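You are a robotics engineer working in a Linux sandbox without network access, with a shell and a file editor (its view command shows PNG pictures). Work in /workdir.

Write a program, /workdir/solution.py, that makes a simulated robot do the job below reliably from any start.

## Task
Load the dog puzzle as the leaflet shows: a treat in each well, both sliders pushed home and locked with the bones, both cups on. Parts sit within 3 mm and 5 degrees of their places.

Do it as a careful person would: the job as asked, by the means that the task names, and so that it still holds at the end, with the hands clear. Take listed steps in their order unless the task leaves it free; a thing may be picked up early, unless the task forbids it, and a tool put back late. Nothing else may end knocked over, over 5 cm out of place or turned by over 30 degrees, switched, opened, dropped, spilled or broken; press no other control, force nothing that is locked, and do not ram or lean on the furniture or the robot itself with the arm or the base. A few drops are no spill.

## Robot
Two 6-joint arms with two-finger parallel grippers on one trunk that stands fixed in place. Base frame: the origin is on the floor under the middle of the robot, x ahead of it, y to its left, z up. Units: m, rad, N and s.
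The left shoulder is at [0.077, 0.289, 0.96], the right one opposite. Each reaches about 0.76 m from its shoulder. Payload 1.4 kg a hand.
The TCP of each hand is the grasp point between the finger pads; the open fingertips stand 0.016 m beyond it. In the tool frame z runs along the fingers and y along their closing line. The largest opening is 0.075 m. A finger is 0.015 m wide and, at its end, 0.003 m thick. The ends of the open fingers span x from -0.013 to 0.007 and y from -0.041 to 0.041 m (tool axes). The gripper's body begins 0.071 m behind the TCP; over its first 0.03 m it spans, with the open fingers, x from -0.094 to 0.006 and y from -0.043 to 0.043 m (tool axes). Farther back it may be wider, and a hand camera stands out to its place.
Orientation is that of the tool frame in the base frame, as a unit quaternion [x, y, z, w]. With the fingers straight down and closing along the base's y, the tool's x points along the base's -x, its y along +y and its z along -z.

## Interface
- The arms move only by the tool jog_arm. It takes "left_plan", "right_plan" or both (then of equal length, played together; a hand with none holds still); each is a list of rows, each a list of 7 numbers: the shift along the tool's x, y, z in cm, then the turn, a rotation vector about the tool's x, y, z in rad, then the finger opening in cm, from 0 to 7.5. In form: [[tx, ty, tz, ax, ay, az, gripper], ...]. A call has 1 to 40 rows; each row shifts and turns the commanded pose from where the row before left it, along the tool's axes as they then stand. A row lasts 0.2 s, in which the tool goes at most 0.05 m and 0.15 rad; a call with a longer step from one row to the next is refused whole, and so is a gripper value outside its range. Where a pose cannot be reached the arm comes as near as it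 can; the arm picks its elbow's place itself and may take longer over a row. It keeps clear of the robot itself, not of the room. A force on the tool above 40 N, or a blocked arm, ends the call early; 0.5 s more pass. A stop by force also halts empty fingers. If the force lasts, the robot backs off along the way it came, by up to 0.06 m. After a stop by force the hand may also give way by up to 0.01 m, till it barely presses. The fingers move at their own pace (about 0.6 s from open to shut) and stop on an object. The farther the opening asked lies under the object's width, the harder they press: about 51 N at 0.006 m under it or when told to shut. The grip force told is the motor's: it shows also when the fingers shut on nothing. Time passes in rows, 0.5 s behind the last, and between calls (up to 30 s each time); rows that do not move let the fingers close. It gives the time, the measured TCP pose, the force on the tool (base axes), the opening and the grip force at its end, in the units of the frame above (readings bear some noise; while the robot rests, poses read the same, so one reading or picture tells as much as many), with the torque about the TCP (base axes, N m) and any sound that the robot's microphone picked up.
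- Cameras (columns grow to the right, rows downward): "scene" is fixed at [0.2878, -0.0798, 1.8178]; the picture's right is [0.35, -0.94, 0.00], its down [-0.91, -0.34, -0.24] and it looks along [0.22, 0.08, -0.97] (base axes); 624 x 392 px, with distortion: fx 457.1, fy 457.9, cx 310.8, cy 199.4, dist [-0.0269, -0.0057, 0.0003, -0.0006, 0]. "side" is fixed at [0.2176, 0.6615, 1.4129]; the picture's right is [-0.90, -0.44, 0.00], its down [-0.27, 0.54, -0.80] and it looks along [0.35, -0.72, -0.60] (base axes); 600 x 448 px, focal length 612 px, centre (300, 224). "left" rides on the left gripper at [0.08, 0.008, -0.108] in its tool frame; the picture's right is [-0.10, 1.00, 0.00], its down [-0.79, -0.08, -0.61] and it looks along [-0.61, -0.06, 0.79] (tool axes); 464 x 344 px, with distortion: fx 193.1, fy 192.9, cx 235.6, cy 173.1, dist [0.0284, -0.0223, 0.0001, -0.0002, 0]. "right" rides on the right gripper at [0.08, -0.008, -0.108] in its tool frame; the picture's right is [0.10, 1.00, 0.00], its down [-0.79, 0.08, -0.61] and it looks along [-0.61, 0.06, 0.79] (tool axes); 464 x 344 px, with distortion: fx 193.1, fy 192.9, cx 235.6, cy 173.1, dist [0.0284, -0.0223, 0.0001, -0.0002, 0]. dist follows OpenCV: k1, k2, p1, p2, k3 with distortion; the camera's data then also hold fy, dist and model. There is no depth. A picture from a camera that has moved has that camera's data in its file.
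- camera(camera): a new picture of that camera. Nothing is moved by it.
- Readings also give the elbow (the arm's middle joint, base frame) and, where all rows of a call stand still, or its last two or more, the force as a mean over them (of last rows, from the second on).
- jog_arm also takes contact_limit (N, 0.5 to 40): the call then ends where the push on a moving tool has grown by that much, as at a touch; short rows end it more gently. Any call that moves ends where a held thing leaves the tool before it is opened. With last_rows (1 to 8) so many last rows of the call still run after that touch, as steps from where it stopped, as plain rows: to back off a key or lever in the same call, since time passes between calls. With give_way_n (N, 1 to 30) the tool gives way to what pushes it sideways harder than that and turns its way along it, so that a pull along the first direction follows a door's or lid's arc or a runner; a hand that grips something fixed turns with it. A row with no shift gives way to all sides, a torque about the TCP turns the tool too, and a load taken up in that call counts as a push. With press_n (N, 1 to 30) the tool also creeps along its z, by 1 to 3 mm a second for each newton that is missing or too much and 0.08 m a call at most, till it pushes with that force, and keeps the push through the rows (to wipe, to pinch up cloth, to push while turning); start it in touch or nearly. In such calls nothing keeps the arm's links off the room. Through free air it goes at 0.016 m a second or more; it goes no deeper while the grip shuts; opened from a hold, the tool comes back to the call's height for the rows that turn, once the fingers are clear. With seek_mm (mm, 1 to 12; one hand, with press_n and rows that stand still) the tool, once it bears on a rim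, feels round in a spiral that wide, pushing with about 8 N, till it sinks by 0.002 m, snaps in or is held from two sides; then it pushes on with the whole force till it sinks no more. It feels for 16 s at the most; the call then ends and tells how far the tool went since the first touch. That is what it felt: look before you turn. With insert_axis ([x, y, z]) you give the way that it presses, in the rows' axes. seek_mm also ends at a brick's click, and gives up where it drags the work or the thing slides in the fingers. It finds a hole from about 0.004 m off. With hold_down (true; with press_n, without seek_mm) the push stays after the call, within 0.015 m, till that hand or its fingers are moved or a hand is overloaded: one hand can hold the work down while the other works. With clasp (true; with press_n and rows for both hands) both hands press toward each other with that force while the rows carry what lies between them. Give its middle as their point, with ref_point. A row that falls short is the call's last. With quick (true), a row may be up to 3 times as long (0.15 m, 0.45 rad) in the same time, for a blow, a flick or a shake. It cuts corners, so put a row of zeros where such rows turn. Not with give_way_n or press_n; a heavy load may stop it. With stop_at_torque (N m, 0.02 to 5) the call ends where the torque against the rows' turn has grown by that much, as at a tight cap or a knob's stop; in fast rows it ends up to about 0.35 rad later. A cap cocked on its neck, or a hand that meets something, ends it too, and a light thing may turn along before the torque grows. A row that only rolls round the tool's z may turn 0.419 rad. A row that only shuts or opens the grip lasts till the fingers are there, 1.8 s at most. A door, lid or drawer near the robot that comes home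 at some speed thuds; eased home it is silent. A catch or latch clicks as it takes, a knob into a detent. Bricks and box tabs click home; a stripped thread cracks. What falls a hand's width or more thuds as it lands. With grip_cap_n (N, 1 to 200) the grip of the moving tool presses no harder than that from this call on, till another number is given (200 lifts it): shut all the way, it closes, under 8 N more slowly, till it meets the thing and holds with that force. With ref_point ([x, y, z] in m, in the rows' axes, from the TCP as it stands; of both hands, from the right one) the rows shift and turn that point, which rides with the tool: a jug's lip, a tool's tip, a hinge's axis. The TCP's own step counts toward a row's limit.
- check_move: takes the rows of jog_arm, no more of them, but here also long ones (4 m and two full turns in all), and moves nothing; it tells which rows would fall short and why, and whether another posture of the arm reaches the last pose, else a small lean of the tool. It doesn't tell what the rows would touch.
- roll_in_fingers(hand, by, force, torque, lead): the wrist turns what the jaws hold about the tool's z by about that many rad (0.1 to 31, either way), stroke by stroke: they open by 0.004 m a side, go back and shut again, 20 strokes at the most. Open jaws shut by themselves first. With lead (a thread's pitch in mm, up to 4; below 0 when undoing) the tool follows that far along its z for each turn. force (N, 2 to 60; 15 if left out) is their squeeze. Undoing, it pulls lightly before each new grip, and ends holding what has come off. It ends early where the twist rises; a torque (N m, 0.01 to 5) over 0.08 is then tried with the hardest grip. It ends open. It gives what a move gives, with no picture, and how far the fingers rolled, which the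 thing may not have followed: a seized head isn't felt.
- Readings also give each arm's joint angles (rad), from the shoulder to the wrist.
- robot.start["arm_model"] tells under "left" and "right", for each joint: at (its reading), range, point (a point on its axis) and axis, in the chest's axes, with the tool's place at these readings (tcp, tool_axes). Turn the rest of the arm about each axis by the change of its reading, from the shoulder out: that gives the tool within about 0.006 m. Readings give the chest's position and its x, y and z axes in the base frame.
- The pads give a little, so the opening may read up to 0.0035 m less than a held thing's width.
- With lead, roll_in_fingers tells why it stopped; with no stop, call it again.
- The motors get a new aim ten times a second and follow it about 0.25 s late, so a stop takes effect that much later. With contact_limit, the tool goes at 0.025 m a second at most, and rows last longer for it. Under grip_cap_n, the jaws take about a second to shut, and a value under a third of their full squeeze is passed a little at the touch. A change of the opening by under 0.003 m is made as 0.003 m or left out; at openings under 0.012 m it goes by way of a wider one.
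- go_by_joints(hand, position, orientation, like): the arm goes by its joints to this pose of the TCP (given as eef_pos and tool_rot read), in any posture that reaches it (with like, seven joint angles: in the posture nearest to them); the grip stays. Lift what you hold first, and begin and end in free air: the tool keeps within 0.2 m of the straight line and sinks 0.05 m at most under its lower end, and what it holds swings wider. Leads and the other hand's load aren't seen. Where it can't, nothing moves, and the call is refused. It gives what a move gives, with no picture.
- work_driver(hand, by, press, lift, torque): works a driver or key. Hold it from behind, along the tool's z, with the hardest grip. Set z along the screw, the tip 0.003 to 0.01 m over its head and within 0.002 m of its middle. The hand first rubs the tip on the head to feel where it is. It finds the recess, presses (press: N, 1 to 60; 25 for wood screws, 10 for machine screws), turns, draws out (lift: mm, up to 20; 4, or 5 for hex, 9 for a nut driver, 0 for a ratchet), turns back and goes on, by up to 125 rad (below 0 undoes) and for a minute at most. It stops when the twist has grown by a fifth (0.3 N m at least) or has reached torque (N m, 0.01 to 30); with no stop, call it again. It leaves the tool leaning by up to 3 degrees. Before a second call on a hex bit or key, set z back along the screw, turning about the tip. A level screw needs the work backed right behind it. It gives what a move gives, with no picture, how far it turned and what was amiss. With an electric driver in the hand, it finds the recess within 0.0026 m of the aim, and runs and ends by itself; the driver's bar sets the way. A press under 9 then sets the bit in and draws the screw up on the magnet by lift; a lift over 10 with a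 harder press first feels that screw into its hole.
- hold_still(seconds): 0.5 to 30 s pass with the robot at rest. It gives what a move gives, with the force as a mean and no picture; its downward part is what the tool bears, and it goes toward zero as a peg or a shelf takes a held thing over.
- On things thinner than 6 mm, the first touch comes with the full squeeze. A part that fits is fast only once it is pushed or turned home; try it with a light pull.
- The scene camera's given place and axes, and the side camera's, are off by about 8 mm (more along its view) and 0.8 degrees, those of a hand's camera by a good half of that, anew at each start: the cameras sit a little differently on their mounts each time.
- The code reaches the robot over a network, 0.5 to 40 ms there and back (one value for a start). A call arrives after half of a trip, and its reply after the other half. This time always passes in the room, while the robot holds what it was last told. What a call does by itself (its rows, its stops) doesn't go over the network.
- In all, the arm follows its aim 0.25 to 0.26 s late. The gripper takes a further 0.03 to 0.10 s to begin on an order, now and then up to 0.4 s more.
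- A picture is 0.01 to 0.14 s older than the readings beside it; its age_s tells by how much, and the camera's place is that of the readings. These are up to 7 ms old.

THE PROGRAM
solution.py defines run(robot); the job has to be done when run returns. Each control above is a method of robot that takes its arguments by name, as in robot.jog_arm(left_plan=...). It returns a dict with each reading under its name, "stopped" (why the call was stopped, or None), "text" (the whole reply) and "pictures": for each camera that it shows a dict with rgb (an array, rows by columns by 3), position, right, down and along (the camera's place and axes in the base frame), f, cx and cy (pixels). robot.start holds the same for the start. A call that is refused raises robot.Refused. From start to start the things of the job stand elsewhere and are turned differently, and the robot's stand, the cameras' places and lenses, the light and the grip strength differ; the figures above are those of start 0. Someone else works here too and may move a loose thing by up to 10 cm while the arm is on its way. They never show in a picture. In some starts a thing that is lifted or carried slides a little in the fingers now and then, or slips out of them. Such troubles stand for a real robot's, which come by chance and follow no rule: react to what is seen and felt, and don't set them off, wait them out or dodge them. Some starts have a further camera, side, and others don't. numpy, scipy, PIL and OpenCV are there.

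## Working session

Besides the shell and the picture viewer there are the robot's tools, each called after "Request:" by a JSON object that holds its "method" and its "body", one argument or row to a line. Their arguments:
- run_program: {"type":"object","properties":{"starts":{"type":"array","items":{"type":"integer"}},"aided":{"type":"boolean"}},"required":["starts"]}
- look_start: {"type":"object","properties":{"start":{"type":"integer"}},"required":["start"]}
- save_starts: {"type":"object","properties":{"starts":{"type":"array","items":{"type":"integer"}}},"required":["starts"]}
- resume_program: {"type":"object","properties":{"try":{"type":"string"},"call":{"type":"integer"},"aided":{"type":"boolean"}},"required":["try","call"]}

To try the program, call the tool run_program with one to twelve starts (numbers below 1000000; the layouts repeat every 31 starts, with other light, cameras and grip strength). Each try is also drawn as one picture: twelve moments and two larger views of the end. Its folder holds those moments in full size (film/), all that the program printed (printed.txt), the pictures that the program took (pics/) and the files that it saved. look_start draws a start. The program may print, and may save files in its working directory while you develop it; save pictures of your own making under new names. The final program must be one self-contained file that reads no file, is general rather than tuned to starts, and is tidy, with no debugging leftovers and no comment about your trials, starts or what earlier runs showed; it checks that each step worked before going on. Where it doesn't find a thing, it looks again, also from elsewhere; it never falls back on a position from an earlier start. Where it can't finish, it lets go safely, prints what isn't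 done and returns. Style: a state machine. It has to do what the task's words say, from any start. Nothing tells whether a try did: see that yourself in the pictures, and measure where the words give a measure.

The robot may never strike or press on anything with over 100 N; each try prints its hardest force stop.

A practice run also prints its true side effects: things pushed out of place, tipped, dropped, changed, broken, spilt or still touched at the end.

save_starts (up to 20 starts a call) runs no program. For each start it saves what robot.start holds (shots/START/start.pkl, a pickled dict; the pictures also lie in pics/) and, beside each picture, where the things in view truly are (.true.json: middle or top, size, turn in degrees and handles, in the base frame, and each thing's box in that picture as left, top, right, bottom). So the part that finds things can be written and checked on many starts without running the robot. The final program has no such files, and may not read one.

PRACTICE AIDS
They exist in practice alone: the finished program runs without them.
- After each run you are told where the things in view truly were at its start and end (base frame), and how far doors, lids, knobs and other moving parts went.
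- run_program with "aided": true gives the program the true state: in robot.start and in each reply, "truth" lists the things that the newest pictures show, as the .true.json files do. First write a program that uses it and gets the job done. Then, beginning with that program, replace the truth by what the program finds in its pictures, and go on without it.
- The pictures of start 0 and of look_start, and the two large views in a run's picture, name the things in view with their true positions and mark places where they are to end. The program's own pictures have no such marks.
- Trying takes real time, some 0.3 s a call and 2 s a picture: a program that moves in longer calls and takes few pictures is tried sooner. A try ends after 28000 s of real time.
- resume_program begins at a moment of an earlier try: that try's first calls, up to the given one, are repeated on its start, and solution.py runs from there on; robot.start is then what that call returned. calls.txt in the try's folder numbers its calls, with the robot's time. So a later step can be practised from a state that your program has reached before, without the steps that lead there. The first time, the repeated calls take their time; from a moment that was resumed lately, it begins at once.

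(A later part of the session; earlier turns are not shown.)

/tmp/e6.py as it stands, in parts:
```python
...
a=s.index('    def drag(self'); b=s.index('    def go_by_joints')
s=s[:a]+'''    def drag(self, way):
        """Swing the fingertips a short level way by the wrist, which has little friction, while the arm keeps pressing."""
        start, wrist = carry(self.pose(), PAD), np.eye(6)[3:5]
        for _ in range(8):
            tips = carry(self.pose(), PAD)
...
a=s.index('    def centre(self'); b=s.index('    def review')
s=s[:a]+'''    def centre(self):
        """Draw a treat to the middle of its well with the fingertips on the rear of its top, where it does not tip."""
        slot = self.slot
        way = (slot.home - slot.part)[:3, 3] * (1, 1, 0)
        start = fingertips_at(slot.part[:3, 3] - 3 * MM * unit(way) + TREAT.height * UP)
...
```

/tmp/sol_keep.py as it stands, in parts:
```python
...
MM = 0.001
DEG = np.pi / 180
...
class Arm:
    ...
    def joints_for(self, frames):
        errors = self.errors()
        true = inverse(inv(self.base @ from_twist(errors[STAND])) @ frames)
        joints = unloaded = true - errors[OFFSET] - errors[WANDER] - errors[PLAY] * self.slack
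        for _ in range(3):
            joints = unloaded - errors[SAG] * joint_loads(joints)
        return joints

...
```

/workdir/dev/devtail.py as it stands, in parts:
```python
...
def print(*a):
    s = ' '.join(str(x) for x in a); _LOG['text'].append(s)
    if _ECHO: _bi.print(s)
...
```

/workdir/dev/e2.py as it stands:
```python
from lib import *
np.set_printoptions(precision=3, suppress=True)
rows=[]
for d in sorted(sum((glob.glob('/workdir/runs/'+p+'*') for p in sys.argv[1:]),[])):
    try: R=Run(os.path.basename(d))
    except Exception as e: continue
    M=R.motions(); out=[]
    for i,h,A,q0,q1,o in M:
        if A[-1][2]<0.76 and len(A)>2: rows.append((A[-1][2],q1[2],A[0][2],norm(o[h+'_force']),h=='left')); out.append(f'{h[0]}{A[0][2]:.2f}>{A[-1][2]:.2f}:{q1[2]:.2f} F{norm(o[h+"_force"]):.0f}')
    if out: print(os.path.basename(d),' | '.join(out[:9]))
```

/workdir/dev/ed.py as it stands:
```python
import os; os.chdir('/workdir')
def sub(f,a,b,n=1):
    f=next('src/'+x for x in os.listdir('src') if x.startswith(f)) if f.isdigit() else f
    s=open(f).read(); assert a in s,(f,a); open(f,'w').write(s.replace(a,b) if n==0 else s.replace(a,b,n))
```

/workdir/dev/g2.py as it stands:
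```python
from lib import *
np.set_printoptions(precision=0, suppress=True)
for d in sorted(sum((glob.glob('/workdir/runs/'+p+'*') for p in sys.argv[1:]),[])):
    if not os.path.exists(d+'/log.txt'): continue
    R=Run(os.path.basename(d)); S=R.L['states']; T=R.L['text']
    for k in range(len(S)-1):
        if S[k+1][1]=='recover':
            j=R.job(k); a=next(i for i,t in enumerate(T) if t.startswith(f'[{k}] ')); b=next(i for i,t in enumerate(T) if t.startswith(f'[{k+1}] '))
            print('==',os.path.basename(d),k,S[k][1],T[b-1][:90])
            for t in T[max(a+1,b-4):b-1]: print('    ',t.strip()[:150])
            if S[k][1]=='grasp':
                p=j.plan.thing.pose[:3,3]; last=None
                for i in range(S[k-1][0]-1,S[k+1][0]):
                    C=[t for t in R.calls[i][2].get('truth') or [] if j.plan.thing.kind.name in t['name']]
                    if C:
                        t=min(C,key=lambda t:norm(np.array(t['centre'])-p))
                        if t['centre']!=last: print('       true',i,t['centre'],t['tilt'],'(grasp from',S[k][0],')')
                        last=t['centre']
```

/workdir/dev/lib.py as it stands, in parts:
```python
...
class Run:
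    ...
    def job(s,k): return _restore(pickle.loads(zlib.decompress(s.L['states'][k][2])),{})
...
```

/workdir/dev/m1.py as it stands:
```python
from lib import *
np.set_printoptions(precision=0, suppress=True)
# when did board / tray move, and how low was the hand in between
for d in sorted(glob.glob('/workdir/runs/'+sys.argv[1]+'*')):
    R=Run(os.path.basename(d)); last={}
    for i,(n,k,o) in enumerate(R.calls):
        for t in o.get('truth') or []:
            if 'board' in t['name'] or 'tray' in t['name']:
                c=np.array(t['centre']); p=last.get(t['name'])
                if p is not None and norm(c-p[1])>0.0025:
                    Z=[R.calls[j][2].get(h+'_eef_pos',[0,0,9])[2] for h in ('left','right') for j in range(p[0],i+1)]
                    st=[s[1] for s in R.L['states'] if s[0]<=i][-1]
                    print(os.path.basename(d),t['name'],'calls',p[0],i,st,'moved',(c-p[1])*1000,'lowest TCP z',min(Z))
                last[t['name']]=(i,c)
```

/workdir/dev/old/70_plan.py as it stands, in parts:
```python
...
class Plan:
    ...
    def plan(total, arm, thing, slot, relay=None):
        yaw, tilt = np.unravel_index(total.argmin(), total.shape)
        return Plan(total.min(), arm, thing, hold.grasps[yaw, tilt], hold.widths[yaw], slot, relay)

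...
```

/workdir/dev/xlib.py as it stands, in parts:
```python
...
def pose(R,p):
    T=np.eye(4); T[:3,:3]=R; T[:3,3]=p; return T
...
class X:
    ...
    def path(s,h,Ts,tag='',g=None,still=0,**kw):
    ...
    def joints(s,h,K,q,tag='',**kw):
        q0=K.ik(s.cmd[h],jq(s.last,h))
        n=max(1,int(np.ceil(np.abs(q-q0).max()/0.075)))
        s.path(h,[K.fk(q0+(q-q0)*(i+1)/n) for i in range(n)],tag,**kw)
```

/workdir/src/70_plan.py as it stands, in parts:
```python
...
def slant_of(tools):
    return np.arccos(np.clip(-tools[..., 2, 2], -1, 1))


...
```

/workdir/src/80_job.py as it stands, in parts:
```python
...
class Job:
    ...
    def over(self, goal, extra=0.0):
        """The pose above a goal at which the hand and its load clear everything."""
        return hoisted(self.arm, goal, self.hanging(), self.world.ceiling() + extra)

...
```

Request:
{"method": "run_program", "body": {
  "starts": [146,147,148,149,150,151,152,153,154,138,169,175],
  "aided": true
}}

```text
start 146: the program ran to its end; ended at 914 s after 454 calls; force stops 0; side effects: none; picture: runs/027_start146/film.png
truly, at the start (base frame, m): dog puzzle board middle [0.385, 0.187, 0.757], turned 154.0 degrees; liver treat middle [0.431, -0.052, 0.75], turned -90.0 degrees; liver treat middle [0.449, -0.12, 0.75], turned 89.0 degrees; liver treat middle [0.409, -0.118, 0.75], turned 15.0 degrees; liver treat middle [0.372, -0.245, 0.746], turned -172.0 degrees; puzzle slider middle [0.499, -0.062, 0.757], turned -90.0 degrees; puzzle cup middle [0.571, -0.07, 0.766], turned -90.0 degrees; locking bone middle [0.487, -0.13, 0.765], turned -90.0 degrees; puzzle slider middle [0.499, -0.198, 0.757], turned -90.0 degrees; puzzle cup middle [0.588, -0.2, 0.766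], turned -116.0 degrees; locking bone middle [0.663, -0.11, 0.761], turned 71.0 degrees; puzzle parts tray middle [0.505, -0.13, 0.746], turned -90.0 degrees
truly, at the end (base frame, m): dog puzzle board middle [0.385, 0.187, 0.757], turned 154.0 degrees; liver treat middle [0.329, 0.269, 0.766], turned -56.0 degrees; liver treat middle [0.264, 0.196, 0.755], turned -118.0 degrees; liver treat middle [0.486, 0.191, 0.766], turned 98.0 degrees; liver treat middle [0.465, 0.096, 0.755], turned -76.0 degrees; puzzle slider middle [0.264, 0.197, 0.777], turned -26.0 degrees; puzzle cup middle [0.486, 0.19, 0.79], turned -67.0 degrees; locking bone middle [0.43, 0.114, 0.77], turned -27.0 degrees; puzzle slider middle [0.466, 0.096, 0.777], turned -26.0 degrees; puzzle cup middle [0.328, 0.268, 0.79], turned -44.0 degrees; locking bone middle [0.299, 0.179, 0.77], turned 154.0 degrees; small yellow t-shirt middle [0.562, 0.541, 0.774], its own corners (two of the hem, then the upper outer ends) [[0.562, 0.472, 0.742], [0.562, 0.529, 0.741], [0.656, 0.57, 0.741], [0.48, 0.482, 0.745]], the middle of its top edge [0.567, 0.632, 0.741], 21% lying open; puzzle parts tray middle [0.505, -0.13, 0.746], turned -90.0 degrees
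grasp ended early: the treat is not between the fingers
The puzzle is loaded.
END truth OK t2 t1 t1 t1 s0/-0 s2/-0 b1/-1 b1/0 c2/0 c1/0
END cpu 81s clock 914.3 calls 454 pics 134

start 147: the program ran to its end; ended at 910 s after 435 calls; force stops 0; side effects: none; picture: runs/027_start147/film.png
truly, at the start (base frame, m): dog puzzle board middle [0.49, 0.135, 0.757], turned -90.0 degrees; liver treat middle [0.431, -0.102, 0.75], turned -90.0 degrees; liver treat middle [0.405, -0.162, 0.75], turned 19.0 degrees; liver treat middle [0.407, -0.215, 0.75], turned -124.0 degrees; liver treat middle [0.374, -0.273, 0.746], turned -114.0 degrees; puzzle slider middle [0.492, -0.101, 0.757], turned -102.0 degrees; puzzle cup middle [0.588, -0.126, 0.766], turned -61.0 degrees; locking bone middle [0.487, -0.18, 0.765], turned -90.0 degrees; puzzle slider middle [0.499, -0.248, 0.757], turned -90.0 degrees; puzzle cup middle [0.585, -0.211, 0.766], turned 104.0 degrees; locking bone middle [0.667, -0.246, 0.761], turned -44.0 degrees; puzzle parts tray middle [0.505, -0.18, 0.746], turned -90.0 degrees
truly, at the end (base frame, m): dog puzzle board middle [0.49, 0.135, 0.757], turned -90.0 degrees; liver treat middle [0.442, 0.222, 0.766], turned -29.0 degrees; liver treat middle [0.536, 0.023, 0.755], turned 50.0 degrees; liver treat middle [0.442, 0.046, 0.766], turned -70.0 degrees; liver treat middle [0.537, 0.247, 0.755], turned -34.0 degrees; puzzle slider middle [0.537, 0.022, 0.777], turned -90.0 degrees; puzzle cup middle [0.443, 0.224, 0.79], turned -11.0 degrees; locking bone middle [0.536, 0.208, 0.77], turned 90.0 degrees; puzzle slider middle [0.536, 0.248, 0.777], turned 90.0 degrees; puzzle cup middle [0.441, 0.049, 0.79],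 turned 134.0 degrees; locking bone middle [0.536, 0.062, 0.77], turned 90.0 degrees; small yellow t-shirt middle [0.562, 0.491, 0.774], its own corners (two of the hem, then the upper outer ends) [[0.562, 0.422, 0.742], [0.562, 0.479, 0.741], [0.656, 0.52, 0.741], [0.48, 0.432, 0.745]], the middle of its top edge [0.567, 0.582, 0.741], 21% lying open; puzzle parts tray middle [0.505, -0.18, 0.746], turned -90.0 degrees
The puzzle is loaded.
END truth OK t1 t1 t1 t0 s0/0 s1/0 b1/0 b0/0 c2/0 c2/0
END cpu 62s clock 909.6 calls 435 pics 121

start 148: the program ran to its end; ended at 1015 s after 547 calls; force stops 0; side effects: none; picture: runs/027_start148/film.png
truly, at the start (base frame, m): dog puzzle board middle [0.47, 0.179, 0.757], turned 165.0 degrees; liver treat middle [0.441, -0.04, 0.75], turned -138.0 degrees; liver treat middle [0.431, -0.104, 0.75], turned -90.0 degrees; liver treat middle [0.424, -0.165, 0.75], turned 142.0 degrees; liver treat middle [0.374, -0.007, 0.746], turned 45.0 degrees; puzzle slider middle [0.499, -0.062, 0.757], turned -90.0 degrees; puzzle cup middle [0.571, -0.07, 0.766], turned -90.0 degrees; locking bone middle [0.487, -0.13, 0.765], turned -90.0 degrees; puzzle slider middle [0.499, -0.198, 0.757], turned -90.0 degrees; puzzle cup middle [0.572, -0.171, 0.766], turned -59.0 degrees; locking bone middle [0.677, -0.149, 0.761], turned 12.0 degrees; puzzle parts tray middle [0.505, -0.13, 0.746], turned -90.0 degrees
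truly, at the end (base frame, m): dog puzzle board middle [0.47, 0.179, 0.757], turned 165.0 degrees; liver treat middle [0.349, 0.163, 0.755], turned 176.0 degrees; liver treat middle [0.568, 0.202, 0.766], turned -55.0 degrees; liver treat middle [0.566, 0.106, 0.755], turned 128.0 degrees; liver treat middle [0.397, 0.248, 0.766], turned 51.0 degrees; puzzle slider middle [0.567, 0.106, 0.777], turned -15.0 degrees; puzzle cup middle [0.566, 0.202, 0.79], turned -34.0 degrees; locking bone middle [0.386, 0.154, 0.77], turned -13.0 degrees; puzzle slider middle [0.349, 0.164, 0.777], turned -15.0 degrees; puzzle cup middle [0.397, 0.247, 0.79], turned 6.0 degrees; locking bone middle [0.529, 0.116, 0.77], turned 166.0 degrees; small yellow t-shirt middle [0.562, 0.541, 0.774], its own corners (two of the hem, then the upper outer ends) [[0.562, 0.472, 0.742], [0.562, 0.529, 0.741], [0.656, 0.57, 0.741], [0.48, 0.482, 0.745]], the middle of its top edge [0.567, 0.632, 0.741], 21% lying open; puzzle parts tray middle [0.505, -0.13, 0.746], turned -90.0 degrees
The puzzle is loaded.
END truth OK t1 t1 t1 t1 s1/0 s0/0 b0/1 b1/2 c2/0 c1/0
END cpu 63s clock 1015.3 calls 547 pics 157

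start 149: the program ran to its end; ended at 896 s after 439 calls; force stops 0; side effects: none; picture: runs/027_start149/film.png
truly, at the start (base frame, m): dog puzzle board middle [0.49, 0.185, 0.757], turned -90.0 degrees; liver treat middle [0.408, -0.053, 0.75], turned -87.0 degrees; liver treat middle [0.406, -0.098, 0.75], turned -159.0 degrees; liver treat middle [0.431, -0.156, 0.75], turned -90.0 degrees; liver treat middle [0.312, -0.205, 0.746], turned 112.0 degrees; puzzle slider middle [0.499, -0.062, 0.757], turned -90.0 degrees; puzzle cup middle [0.571, -0.07, 0.766], turned -90.0 degrees; locking bone middle [0.487, -0.13, 0.765], turned -90.0 degrees; puzzle slider middle [0.499, -0.198, 0.757], turned -90.0 degrees; puzzle cup middle [0.571, -0.19, 0.766], turned -90.0 degrees; locking bone middle [0.639, -0.128, 0.761], turned 53.0 degrees; puzzle parts tray middle [0.505, -0.13, 0.746], turned -90.0 degrees
truly, at the end (base frame, m): dog puzzle board middle [0.49, 0.185, 0.757], turned -90.0 degrees; liver treat middle [0.442, 0.098, 0.766], turned -116.0 degrees; liver treat middle [0.537, 0.297, 0.755], turned -158.0 degrees; liver treat middle [0.442, 0.273, 0.766], turned -29.0 degrees; liver treat middle [0.537, 0.073, 0.755], turned 173.0 degrees; puzzle slider middle [0.537, 0.072, 0.777], turned -90.0 degrees; puzzle cup middle [0.443, 0.272, 0.79], turned -40.0 degrees; locking bone middle [0.535, 0.258, 0.77], turned 90.0 degrees; puzzle slider middle [0.537, 0.298, 0.777], turned -90.0 degrees; puzzle cup middle [0.443, 0.097, 0.79], turned -60.0 degrees; locking bone middle [0.536, 0.111, 0.77], turned 90.0 degrees; small yellow t-shirt middle [0.562, 0.541, 0.774], its own corners (two of the hem, then the upper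 outer ends) [[0.562, 0.472, 0.742], [0.562, 0.529, 0.741], [0.656, 0.57, 0.741], [0.48, 0.482, 0.745]], the middle of its top edge [0.567, 0.632, 0.741], 21% lying open; puzzle parts tray middle [0.505, -0.13, 0.746], turned -90.0 degrees
The puzzle is loaded.
END truth OK t1 t1 t0 t1 s1/0 s1/0 b1/0 b1/0 c1/0 c1/0
END cpu 74s clock 895.9 calls 439 pics 131

start 150: the program ran to its end; ended at 1107 s after 560 calls; force stops 0; side effects: none; picture: runs/027_start150/film.png
truly, at the start (base frame, m): dog puzzle board middle [0.494, 0.083, 0.757], turned -101.0 degrees; liver treat middle [0.462, -0.162, 0.75], turned -40.0 degrees; liver treat middle [0.481, -0.204, 0.75], turned -90.0 degrees; liver treat middle [0.481, -0.256, 0.75], turned -90.0 degrees; liver treat middle [0.392, -0.137, 0.746], turned 102.0 degrees; puzzle slider middle [0.549, -0.162, 0.757], turned -90.0 degrees; puzzle cup middle [0.621, -0.17, 0.766], turned -90.0 degrees; locking bone middle [0.537, -0.23, 0.765], turned -90.0 degrees; puzzle slider middle [0.549, -0.298, 0.757], turned -90.0 degrees; puzzle cup middle [0.641, -0.313, 0.766], turned 136.0 degrees; locking bone middle [0.729, -0.28, 0.761], turned -55.0 degrees
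truly, at the end (base frame, m): dog puzzle board middle [0.494, 0.083, 0.757], turned -101.0 degrees; liver treat middle [0.463, 0.178, 0.766], turned 29.0 degrees; liver treat middle [0.431, 0.004, 0.766], turned -20.0 degrees; liver treat middle [0.561, 0.184, 0.755], turned 171.0 degrees; puzzle slider middle [0.519, -0.037, 0.777], turned -100.0 degrees; puzzle cup middle [0.429, 0.006, 0.79], turned -61.0 degrees; locking bone middle [0.553, 0.146, 0.77], turned -101.0 degrees; puzzle slider middle [0.56, 0.185, 0.777], turned -101.0 degrees; puzzle cup middle [0.463, 0.179, 0.79], turned -165.0 degrees; locking bone middle [0.526, 0.002, 0.77], turned 80.0 degrees; small yellow t-shirt middle [0.612, 0.441, 0.774], its own corners (two of the hem, then the upper outer ends) [[0.612, 0.372, 0.742], [0.612, 0.429, 0.741], [0.706, 0.47, 0.741], [0.53, 0.382, 0.745]], the middle of its top edge [0.617, 0.532, 0.741], 21% lying open; puzzle parts tray middle [0.555, -0.23, 0.746], turned -90.0 degrees
The puzzle is loaded.
END truth OK t2 t1 t1 t1 s1/0 s1/1 b0/0 b1/1 c1/0 c1/0
END cpu 78s clock 1107.3 calls 560 pics 156

start 151: the program ran to its end; ended at 958 s after 466 calls; force stops 0; side effects: none; picture: runs/027_start151/film.png
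truly, at the start (base frame, m): dog puzzle board middle [0.49, 0.135, 0.757], turned -90.0 degrees; liver treat middle [0.412, -0.114, 0.75], turned 157.0 degrees; liver treat middle [0.431, -0.154, 0.75], turned -90.0 degrees; liver treat middle [0.431, -0.206, 0.75], turned -90.0 degrees; liver treat middle [0.405, -0.277, 0.75], turned -176.0 degrees; puzzle slider middle [0.499, -0.112, 0.757], turned -90.0 degrees; puzzle cup middle [0.571, -0.12, 0.766], turned -90.0 degrees; locking bone middle [0.487, -0.18, 0.765], turned -90.0 degrees; puzzle slider middle [0.499, -0.248, 0.757], turned -90.0 degrees; puzzle cup middle [0.571, -0.24, 0.766], turned -90.0 degrees; locking bone middle [0.56, -0.18, 0.765], turned -90.0 degrees; puzzle parts tray middle [0.505, -0.18, 0.746], turned -90.0 degrees
truly, at the end (base frame, m): dog puzzle board middle [0.49, 0.135, 0.757], turned -90.0 degrees; liver treat middle [0.441, 0.223, 0.766], turned 157.0 degrees; liver treat middle [0.536, 0.247, 0.755], turned 30.0 degrees; liver treat middle [0.443, 0.048, 0.766], turned -20.0 degrees; liver treat middle [0.536, 0.022, 0.755], turned -96.0 degrees; puzzle slider middle [0.535, 0.022, 0.777], turned -90.0 degrees; puzzle cup middle [0.442, 0.222, 0.79], turned -30.0 degrees; locking bone middle [0.536, 0.209, 0.77], turned -90.0 degrees; puzzle slider middle [0.536, 0.248, 0.777], turned -90.0 degrees; puzzle cup middle [0.443, 0.047, 0.79], turned -20.0 degrees; locking bone middle [0.536, 0.061, 0.77], turned 90.0 degrees; small yellow t-shirt middle [0.562, 0.491, 0.774], its own corners (two of the hem, then the upper outer ends) [[0.562, 0.422, 0.742], [0.562, 0.479, 0.741], [0.656, 0.52, 0.741], [0.48, 0.432, 0.745]], the middle of its top edge [0.567, 0.582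, 0.741], 21% lying open; puzzle parts tray middle [0.505, -0.18, 0.746], turned -90.0 degrees
The puzzle is loaded.
END truth OK t2 t1 t0 t1 s0/0 s1/0 b0/0 b1/0 c1/0 c1/0
END cpu 69s clock 958.0 calls 466 pics 130

start 152: the program ran to its end; ended at 901 s after 461 calls; force stops 0; side effects: none; picture: runs/027_start152/film.png
truly, at the start (base frame, m): dog puzzle board middle [0.432, 0.189, 0.757], turned -32.0 degrees; liver treat middle [0.431, -0.052, 0.75], turned -90.0 degrees; liver treat middle [0.431, -0.104, 0.75], turned -90.0 degrees; liver treat middle [0.431, -0.156, 0.75], turned -90.0 degrees; liver treat middle [0.288, -0.107, 0.746], turned -97.0 degrees; puzzle slider middle [0.499, -0.062, 0.757], turned -90.0 degrees; puzzle cup middle [0.571, -0.07, 0.766], turned -90.0 degrees; locking bone middle [0.487, -0.13, 0.765], turned -90.0 degrees; puzzle slider middle [0.499, -0.198, 0.757], turned -90.0 degrees; puzzle cup middle [0.676, -0.189, 0.762], turned -60.0 degrees; locking bone middle [0.56, -0.13, 0.765], turned -90.0 degrees; puzzle parts tray middle [0.505, -0.13, 0.746], turned -90.0 degrees
truly, at the end (base frame, m): dog puzzle board middle [0.432, 0.189, 0.757], turned -32.0 degrees; liver treat middle [0.33, 0.195, 0.766], turned -63.0 degrees; liver treat middle [0.48, 0.102, 0.766], turned -72.0 degrees; liver treat middle [0.362, 0.288, 0.755], turned 28.0 degrees; liver treat middle [0.551, 0.168, 0.755], turned 121.0 degrees; puzzle slider middle [0.361, 0.288, 0.777], turned -32.0 degrees; puzzle cup middle [0.481, 0.102, 0.79], turned -61.0 degrees; locking bone middle [0.394, 0.267, 0.77], turned -33.0 degrees; puzzle slider middle [0.553, 0.168, 0.777], turned 148.0 degrees; puzzle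 cup middle [0.333, 0.195, 0.79], turned -8.0 degrees; locking bone middle [0.518, 0.188, 0.77], turned 148.0 degrees; small yellow t-shirt middle [0.562, 0.541, 0.774], its own corners (two of the hem, then the upper outer ends) [[0.562, 0.472, 0.742], [0.562, 0.529, 0.741], [0.656, 0.57, 0.741], [0.48, 0.482, 0.745]], the middle of its top edge [0.567, 0.632, 0.741], 21% lying open; puzzle parts tray middle [0.505, -0.13, 0.746], turned -90.0 degrees
The puzzle is loaded.
END truth OK t2 t1 t1 t1 s0/0 s1/0 b0/-1 b1/0 c1/0 c0/0
END cpu 65s clock 900.7 calls 461 pics 137

start 153: the program ran to its end; ended at 932 s after 465 calls; force stops 0; side effects: none; picture: runs/027_start153/film.png
truly, at the start (base frame, m): dog puzzle board middle [0.49, 0.185, 0.757], turned -90.0 degrees; liver treat middle [0.431, -0.052, 0.75], turned -90.0 degrees; liver treat middle [0.431, -0.104, 0.75], turned -90.0 degrees; liver treat middle [0.431, -0.156, 0.75], turned -90.0 degrees; liver treat middle [0.371, -0.143, 0.746], turned -144.0 degrees; puzzle slider middle [0.499, -0.062, 0.757], turned -90.0 degrees; puzzle cup middle [0.571, -0.07, 0.766], turned -90.0 degrees; locking bone middle [0.487, -0.13, 0.765], turned -90.0 degrees; puzzle slider middle [0.499, -0.198, 0.757], turned -90.0 degrees; puzzle cup middle [0.566, -0.173, 0.766], turned 179.0 degrees; locking bone middle [0.654, -0.177, 0.761], turned -168.0 degrees; puzzle parts tray middle [0.505, -0.13, 0.746], turned -90.0 degrees
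truly, at the end (base frame, m): dog puzzle board middle [0.49, 0.185, 0.757], turned -90.0 degrees; liver treat middle [0.443, 0.097, 0.766], turned -80.0 degrees; liver treat middle [0.538, 0.297, 0.755], turned -50.0 degrees; liver treat middle [0.442, 0.272, 0.766], turned -10.0 degrees; liver treat middle [0.536, 0.074, 0.755], turned -153.0 degrees; puzzle slider middle [0.537, 0.072, 0.777], turned -90.0 degrees; puzzle cup middle [0.442, 0.272, 0.79], turned -29.0 degrees; locking bone middle [0.535, 0.258, 0.77], turned 90.0 degrees; puzzle slider middle [0.536, 0.298, 0.777], turned 90.0 degrees; puzzle cup middle [0.443, 0.096, 0.79], turned -158.0 degrees; locking bone middle [0.536, 0.112, 0.77], turned -91.0 degrees; small yellow t-shirt middle [0.562, 0.541, 0.774], its own corners (two of the hem, then the upper outer ends) [[0.562, 0.472, 0.742], [0.562, 0.529, 0.741], [0.656, 0.57, 0.741], [0.48, 0.482, 0.745]], the middle of its top edge [0.567, 0.632, 0.741], 21% lying open; puzzle parts tray middle [0.505, -0.13, 0.746], turned -90.0 degrees
The puzzle is loaded.
END truth OK t1 t2 t1 t1 s0/0 s1/0 b1/0 b1/-1 c1/0 c2/0
END cpu 74s clock 931.8 calls 465 pics 135

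start 154: the program ran to its end; ended at 918 s after 473 calls; force stops 0; side effects: none; picture: runs/027_start154/film.png
truly, at the start (base frame, m): dog puzzle board middle [0.49, 0.085, 0.757], turned -90.0 degrees; liver treat middle [0.431, -0.152, 0.75], turned -90.0 degrees; liver treat middle [0.411, -0.207, 0.75], turned -23.0 degrees; liver treat middle [0.431, -0.256, 0.75], turned -90.0 degrees; liver treat middle [0.359, -0.259, 0.746], turned -20.0 degrees; puzzle slider middle [0.499, -0.162, 0.757], turned -90.0 degrees; puzzle cup middle [0.572, -0.195, 0.766], turned 171.0 degrees; locking bone middle [0.505, -0.23, 0.765], turned 82.0 degrees; puzzle slider middle [0.499, -0.298, 0.757], turned -90.0 degrees; puzzle cup middle [0.571, -0.29, 0.766], turned -90.0 degrees; locking bone middle [0.675, -0.294, 0.761], turned 176.0 degrees; puzzle parts tray middle [0.505, -0.23, 0.746], turned -90.0 degrees
truly, at the end (base frame, m): dog puzzle board middle [0.49, 0.085, 0.757], turned -90.0 degrees; liver treat middle [0.442, 0.173, 0.766], turned -40.0 degrees; liver treat middle [0.537, 0.196, 0.755], turned 66.0 degrees; liver treat middle [0.443, -0.003, 0.766], turned -19.0 degrees; liver treat middle [0.536, -0.027, 0.755], turned -9.0 degrees; puzzle slider middle [0.537, 0.198, 0.777], turned -90.0 degrees; puzzle cup middle [0.441, 0.172, 0.79], turned -149.0 degrees; locking bone middle [0.536, 0.012, 0.77], turned 90.0 degrees; puzzle slider middle [0.537, -0.028, 0.777], turned -90.0 degrees; puzzle cup middle [0.443, -0.004, 0.79], turned -30.0 degrees; locking bone middle [0.536, 0.158, 0.77], turned -90.0 degrees; small yellow t-shirt middle [0.562, 0.441, 0.774], its own corners (two of the hem, then the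 upper outer ends) [[0.562, 0.372, 0.742], [0.562, 0.429, 0.741], [0.656, 0.47, 0.741], [0.48, 0.382, 0.745]], the middle of its top edge [0.567, 0.532, 0.741], 21% lying open; puzzle parts tray middle [0.505, -0.23, 0.746], turned -90.0 degrees
The puzzle is loaded.
END truth OK t1 t0 t0 t1 s1/0 s1/0 b1/0 b0/0 c1/0 c2/0
END cpu 58s clock 918.1 calls 473 pics 133

start 138: the program ran to its end; ended at 1112 s after 533 calls; force stops 0; side effects: none; picture: runs/027_start138/film.png
truly, at the start (base frame, m): dog puzzle board middle [0.54, 0.135, 0.757], turned -90.0 degrees; liver treat middle [0.456, -0.115, 0.75], turned 76.0 degrees; liver treat middle [0.481, -0.154, 0.75], turned -90.0 degrees; liver treat middle [0.481, -0.206, 0.75], turned -90.0 degrees; liver treat middle [0.398, -0.185, 0.746], turned -49.0 degrees; puzzle slider middle [0.549, -0.112, 0.757], turned -90.0 degrees; puzzle cup middle [0.621, -0.12, 0.766], turned -90.0 degrees; locking bone middle [0.537, -0.18, 0.765], turned -90.0 degrees; puzzle slider middle [0.549, -0.248, 0.757], turned -90.0 degrees; puzzle cup middle [0.621, -0.24, 0.766], turned -90.0 degrees; locking bone middle [0.726, -0.245, 0.761], turned 75.0 degrees; puzzle parts tray middle [0.555, -0.18, 0.746], turned -90.0 degrees
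truly, at the end (base frame, m): dog puzzle board middle [0.54, 0.135, 0.757], turned -90.0 degrees; liver treat middle [0.586, 0.247, 0.755], turned 145.0 degrees; liver treat middle [0.492, 0.222, 0.766], turned -30.0 degrees; liver treat middle [0.492, 0.047, 0.766], turned -61.0 degrees; liver treat middle [0.585, 0.023, 0.755], turned 1.0 degrees; puzzle slider middle [0.586, 0.022, 0.777], turned -90.0 degrees; puzzle cup middle [0.491, 0.223, 0.79], turned -81.0 degrees; locking bone middle [0.586, 0.209, 0.77], turned 91.0 degrees; puzzle slider middle [0.587, 0.248, 0.777], turned 90.0 degrees; puzzle cup middle [0.492, 0.048, 0.79], turned -51.0 degrees; locking bone middle [0.586, 0.062, 0.77], turned -89.0 degrees; small yellow t-shirt middle [0.612, 0.491, 0.774], its own corners (two of the hem, then the upper outer ends) [[0.612, 0.422, 0.742], [0.612, 0.479, 0.741], [0.706, 0.52, 0.741], [0.53, 0.432, 0.745]], the middle of its top edge [0.617, 0.582, 0.741], 21% lying open; puzzle parts tray middle [0.555, -0.18, 0.746], turned -90.0 degrees
insert ended early: something is under the hand
The puzzle is loaded.
END truth OK t0 t1 t0 t1 s1/0 s0/0 b0/1 b0/1 c1/0 c1/0
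END cpu 80s clock 1112.2 calls 533 pics 149

start 169: the program ran to its end; ended at 1041 s after 505 calls; force stops 0; side effects: none; picture: runs/027_start169/film.png
truly, at the start (base frame, m): dog puzzle board middle [0.54, 0.135, 0.757], turned -90.0 degrees; liver treat middle [0.456, -0.115, 0.75], turned 76.0 degrees; liver treat middle [0.481, -0.154, 0.75], turned -90.0 degrees; liver treat middle [0.481, -0.206, 0.75], turned -90.0 degrees; liver treat middle [0.398, -0.185, 0.746], turned -49.0 degrees; puzzle slider middle [0.549, -0.112, 0.757], turned -90.0 degrees; puzzle cup middle [0.621, -0.12, 0.766], turned -90.0 degrees; locking bone middle [0.537, -0.18, 0.765], turned -90.0 degrees; puzzle slider middle [0.549, -0.248, 0.757], turned -90.0 degrees; puzzle cup middle [0.621, -0.24, 0.766], turned -90.0 degrees; locking bone middle [0.726, -0.245, 0.761], turned 75.0 degrees; puzzle parts tray middle [0.555, -0.18, 0.746], turned -90.0 degrees
truly, at the end (base frame, m): dog puzzle board middle [0.54, 0.135, 0.757], turned -90.0 degrees; liver treat middle [0.587, 0.023, 0.755], turned 59.0 degrees; liver treat middle [0.586, 0.247, 0.755], turned 9.0 degrees; liver treat middle [0.492, 0.047, 0.766], turned -61.0 degrees; liver treat middle [0.493, 0.223, 0.766], turned -21.0 degrees; puzzle slider middle [0.587, 0.022, 0.777], turned -90.0 degrees; puzzle cup middle [0.493, 0.223, 0.79], turned -71.0 degrees; locking bone middle [0.586, 0.208, 0.77], turned 90.0 degrees; puzzle slider middle [0.587, 0.248, 0.777], turned 90.0 degrees; puzzle cup middle [0.493, 0.047, 0.79], turned -50.0 degrees; locking bone middle [0.586, 0.062, 0.77], turned -91.0 degrees; small yellow t-shirt middle [0.612, 0.491, 0.774], its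 own corners (two of the hem, then the upper outer ends) [[0.612, 0.422, 0.742], [0.612, 0.479, 0.741], [0.706, 0.52, 0.741], [0.53, 0.432, 0.745]], the middle of its top edge [0.617, 0.582, 0.741], 21% lying open; puzzle parts tray middle [0.555, -0.18, 0.746], turned -90.0 degrees
grasp ended early: the treat is not between the fingers
insert ended early: the slot is not under the treat
The puzzle is loaded.
END truth OK t0 t1 t0 t1 s1/0 s1/0 b1/0 b0/-1 c1/0 c1/0
END cpu 82s clock 1041.3 calls 505 pics 143

start 175: the program ran to its end; ended at 985 s after 468 calls; force stops 1, the hardest at 40 N; side effects: none; picture: runs/027_start175/film.png
truly, at the start (base frame, m): dog puzzle board middle [0.484, 0.184, 0.757], turned -77.0 degrees; liver treat middle [0.481, -0.052, 0.75], turned -90.0 degrees; liver treat middle [0.481, -0.104, 0.75], turned -90.0 degrees; liver treat middle [0.481, -0.156, 0.75], turned -90.0 degrees; liver treat middle [0.484, -0.235, 0.75], turned 175.0 degrees; puzzle slider middle [0.55, -0.041, 0.757], turned -120.0 degrees; puzzle cup middle [0.621, -0.07, 0.766], turned -90.0 degrees; locking bone middle [0.537, -0.13, 0.765], turned -90.0 degrees; puzzle slider middle [0.549, -0.198, 0.757], turned -90.0 degrees; puzzle cup middle [0.724, -0.202, 0.762], turned 94.0 degrees; locking bone middle [0.61, -0.13, 0.765], turned -90.0 degrees; puzzle parts tray middle [0.555, -0.13, 0.746], turned -90.0 degrees
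truly, at the end (base frame, m): dog puzzle board middle [0.562, 0.202, 0.757], turned -84.0 degrees; liver treat middle [0.505, 0.285, 0.766], turned -54.0 degrees; liver treat middle [0.524, 0.11, 0.766], turned -64.0 degrees; liver treat middle [0.596, 0.32, 0.755], turned -14.0 degrees; liver treat middle [0.621, 0.096, 0.755], turned -8.0 degrees; puzzle slider middle [0.62, 0.095, 0.777], turned -84.0 degrees; puzzle cup middle [0.505, 0.283, 0.79], turned -33.0 degrees; locking bone middle [0.601, 0.28, 0.77], turned 97.0 degrees; puzzle slider middle [0.597, 0.32, 0.777], turned 96.0 degrees; puzzle cup middle [0.525, 0.109, 0.79], turned 159.0 degrees; locking bone middle [0.616, 0.134, 0.77], turned 96.0 degrees; small yellow t-shirt middle [0.612, 0.541, 0.774], its own corners (two of the hem, then the upper outer ends) [[0.612, 0.472, 0.742], [0.612, 0.529, 0.741], [0.706, 0.57, 0.741], [0.53, 0.482, 0.745]], the middle of its top edge [0.617, 0.632, 0.741], 21% lying open; puzzle parts tray middle [0.555, -0.13, 0.746], turned -90.0 degrees
carry ended early: stopped in row 2 (right hand): the force on the tool passed its limit at 40 N (the readings are from after the stop); the commanded pose is now the measured one
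The puzzle is loaded.
END truth OK t1 t1 t2 t2 s1/0 s1/0 b1/1 b1/0 c1/0 c2/0
END cpu 67s clock 985.2 calls 468 pics 134
```

```bash
cd /workdir; cp -r src bak/src_027; cd dev; python3 g2.py 027 | cut -c1-170; python3 m1.py 027; python3 e2.py 027_start175; grep -n -B8 -A8 "carry ended early" ../runs/027_start175/log.txt | cut -c1-150
```

```text
== 027_start138 126 insert insert ended early: something is under the hand
     move l to [580.9  58.8 817.1] err [ 1.9 -1.4  6.5] 0.54deg F [0.2, 0.6, 0.0] op 42.9
== 027_start146 21 grasp grasp ended early: the treat is not between the fingers
     move r to [ 366.  -247.9  758.3] err [ 1.4 -0.1  1.8] 0.31deg F [-0.4, 0.3, 0.8] op 34.2
     pic 79 no board
     confirm treat [ 369.5 -247.2] NO 29 m0.01 n6 [0. 0. 0.] tilt 0.0
       true 73 [0.372, -0.245, 0.746] 0 (grasp from 77 )
       true 78 [0.311, -0.179, 0.746] 0 (grasp from 77 )
== 027_start169 21 grasp grasp ended early: the treat is not between the fingers
     move l to [359.3   1.6 757.9] err [ 0.4 -0.1  0.5] 0.36deg F [-0.1, 0.1, 0.3] op 34.2
     pic 80 board 108 0.68 jump 0.40deg 2.5mm
     confirm treat [360.9  -0.4] NO 18 m0.02 n6 [0. 0. 0.] tilt 0.0
       true 74 [0.359, 0.001, 0.746] 0 (grasp from 78 )
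       true 79 [0.345, 0.055, 0.746] 0 (grasp from 78 )
== 027_start169 45 insert insert ended early: the slot is not under the treat
     move l to [582.6 246.3 777.7] err [ 0.4  0.9 -0.1] 0.28deg F [1.1, 0.1, 0.6] op 21.0
     pic 140 no board (120 0.18)
     held 14 m0.39 n14 [  0.1 -16.2  -0.   -1.2  -0.1  -0.6] off [-15.3   5.9  -0.1  -0.2  -3.    1.5]
== 027_start175 135 carry carry ended early: stopped in row 2 (right hand): the force on the tool passed its limit a
     !! stopped stopped in row 2 (right hand): the force on the tool passed its limit at 40 N (the readings are from after the stop); the commanded pose is
027_start175 dog puzzle board calls 35 36 approach moved [78. 18.  0.] lowest TCP z 0.8361
027_start175 r0.85>0.70:0.69 F3 | r0.70>0.66:0.65 F2 | r0.66>0.61:0.60 F9 | l1.91>0.74:0.74 F3 | l1.05>0.67:0.69 F3 | l0.84>0.69:0.70 F2 | r0.93>0.73:0.75 F5 | r0.85>0.59:0.72 F27 | r0.59>0.62:0.72 F9
671-    move r to [ 706.5 -212.7  786.4] err [0.4 0.8 1.7] 0.40deg F [0.8, 0.6, 0.5] op 34.8
672-    grip 0.0 -> 20.7 F 32.3
673-[134] call 412 t=873 LIFT
674-    move r to [ 706.4 -212.7  877.8] err [-17.9  -3.9 -30.8] 4.70deg F [-26.1, -3.0, -5.7] op 20.7
675-    pic 413 no board
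676-    held 120 m0.35 n14 [ 0.  -0.1 -0.   1.2  0.   0.2]
677-[135] call 414 t=876 CARRY
678-  !! stopped stopped in row 2 (right hand): the force on the tool passed its limit at 40 N (the readings are from after the stop); the commanded p
679:carry ended early: stopped in row 2 (right hand): the force on the tool passed its limit at 40 N (the readings are from after the stop); the comma
680-[136] call 415 t=878 RECOVER
681-[137] call 415 t=878 LIFT
682-    move r to [ 678.2 -218.   881.9] err [ 1.6 -1.  15. ] 1.98deg F [-9.6, -1.1, -1.4] op 20.7
683-    pic 417 no board
684-    held 121 m0.32 n14 [ 0.  -0.5 -0.1 -0.  -0.1  0.1]
685-[138] call 418 t=881 CARRY
686-    move r to [355.   -5.9 875.8] err [1.6 0.8 3. ] 0.60deg F [0.6, -0.2, -0.5] op 20.7
687-    pic 419 board 162 0.63 jump 0.54deg 1.7mm
```

View /workdir/runs/027_start175/film.png

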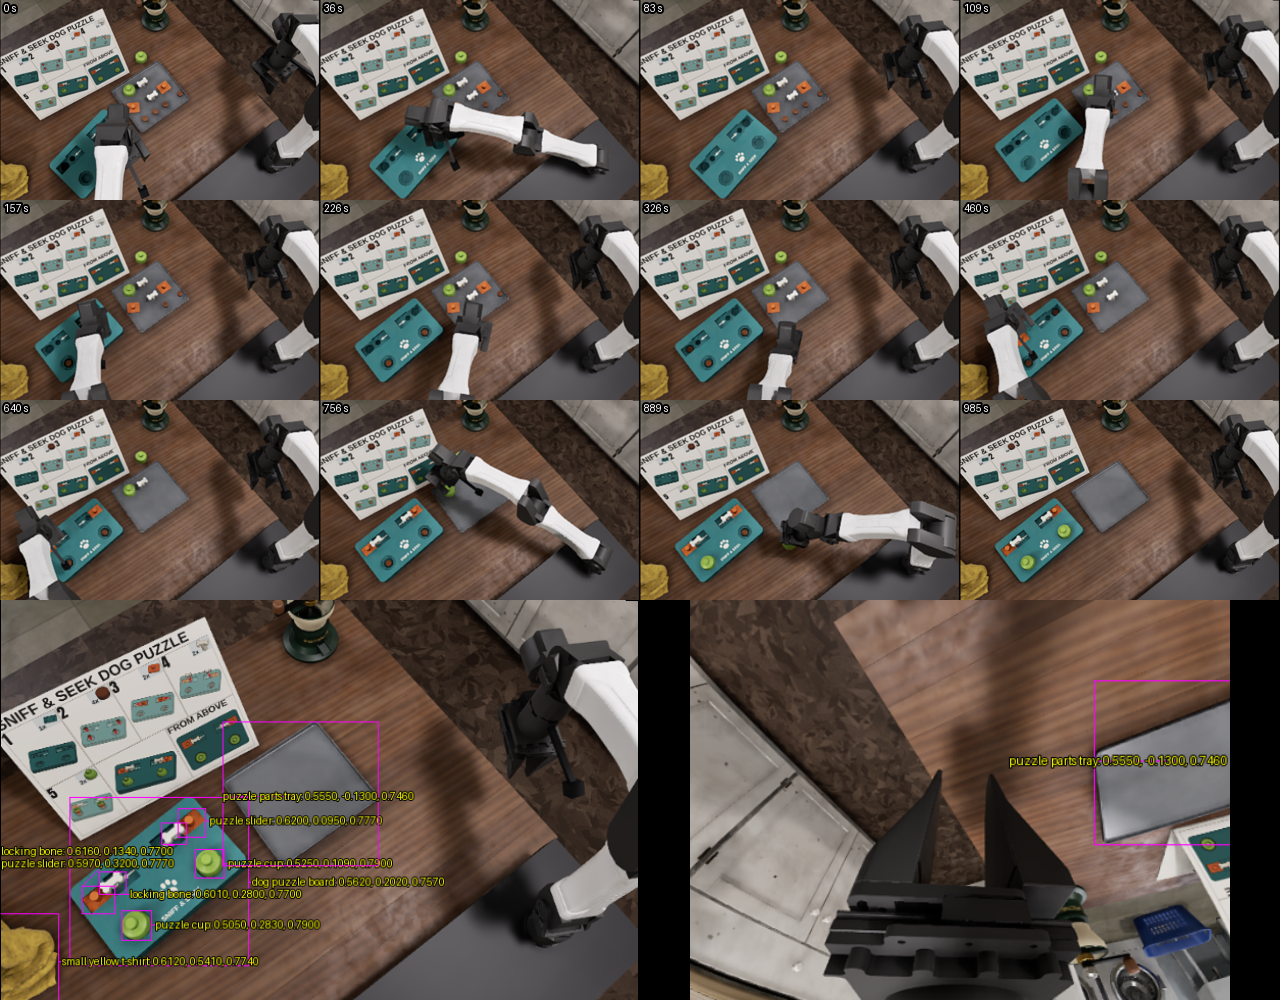

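```bash
cd /workdir/dev; cat > e3.py <<'E'
from lib import *
np.set_printoptions(precision=2, suppress=True)
for d in sorted(sum((glob.glob('/workdir/runs/'+p+'*') for p in sys.argv[1:]),[])):
    R=Run(os.path.basename(d)); S=R.L['states']
    for k in range(len(S)-1):
        if S[k][1]!='lift': continue
        j=R.job(k); a=j.arm; out=[]
        for cap in (0.55,0.75):
            STRAIGHT=cap; globals()['STRAIGHT']=cap
            T=j.over(a.pose(),3*MM); out.append((a.joints_for(T)[2],slant_of(T)/DEG,T[2,3]*1000))
        if out[0][0]<.75: print(os.path.basename(d),k,j.plan.thing.kind.name,a.side,f'from {a.joints[2]:.2f} t{slant_of(a.pose())/DEG:.0f}',np.array(out).ravel())
E
python3 e3.py 025_start144 027
```

```text
025_start144 133 bone right from 0.89 t21 [  0.63  21.09 855.71   0.63  21.09 855.71]
025_start144 136 bone right from 0.69 t12 [  0.63  13.64 857.59   0.63  13.64 857.59]
025_start144 152 cup right from 0.93 t28 [  0.71  27.85 856.28   0.71  27.85 856.28]
025_start144 164 cup right from 0.88 t42 [  0.59  42.12 876.98   0.59  42.12 876.98]
025_start144 167 cup right from 0.72 t32 [  0.65  35.29 880.97   0.65  35.29 880.97]
027_start138 101 bone right from 0.92 t7 [  0.73   6.84 855.85   0.73   6.84 855.85]
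027_start138 117 bone right from 0.80 t48 [  0.68  48.23 854.14   0.68  48.23 854.14]
027_start138 128 bone left from 0.75 t28 [  0.63  28.4  856.08   0.63  28.4  856.08]
027_start138 131 bone left from 0.84 t30 [  0.7   29.82 856.3    0.7   29.82 856.3 ]
027_start138 134 bone left from 0.80 t29 [  0.65  28.93 856.38   0.65  28.93 856.38]
027_start147 118 bone left from 0.88 t15 [  0.73  14.58 854.42   0.73  14.58 854.42]
027_start149 129 cup right from 0.91 t28 [  0.63  27.89 877.57   0.63  27.89 877.57]
027_start151 140 cup right from 0.97 t21 [  0.7   20.89 876.63   0.7   20.89 876.63]
027_start154 96 bone right from 0.86 t29 [  0.73  28.9  853.44   0.73  28.9  853.44]
027_start169 101 bone right from 0.93 t7 [  0.74   7.06 853.39   0.74   7.06 853.39]
027_start169 117 bone right from 0.81 t48 [  0.7   47.85 852.14   0.7   47.85 852.14]
027_start169 127 bone left from 0.80 t29 [  0.65  29.5  856.17   0.65  29.5  856.17]
027_start175 75 slider left from 0.84 t28 [  0.7   27.51 831.64   0.7   27.51 831.64]
027_start175 102 bone right from 0.94 t21 [  0.74  20.82 854.64   0.74  20.82 854.64]
027_start175 134 cup right from 0.87 t42 [  0.6   42.29 877.75   0.6   42.29 877.75]
027_start175 137 cup right from 0.72 t34 [  0.62  36.16 881.88   0.62  36.16 881.88]
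```

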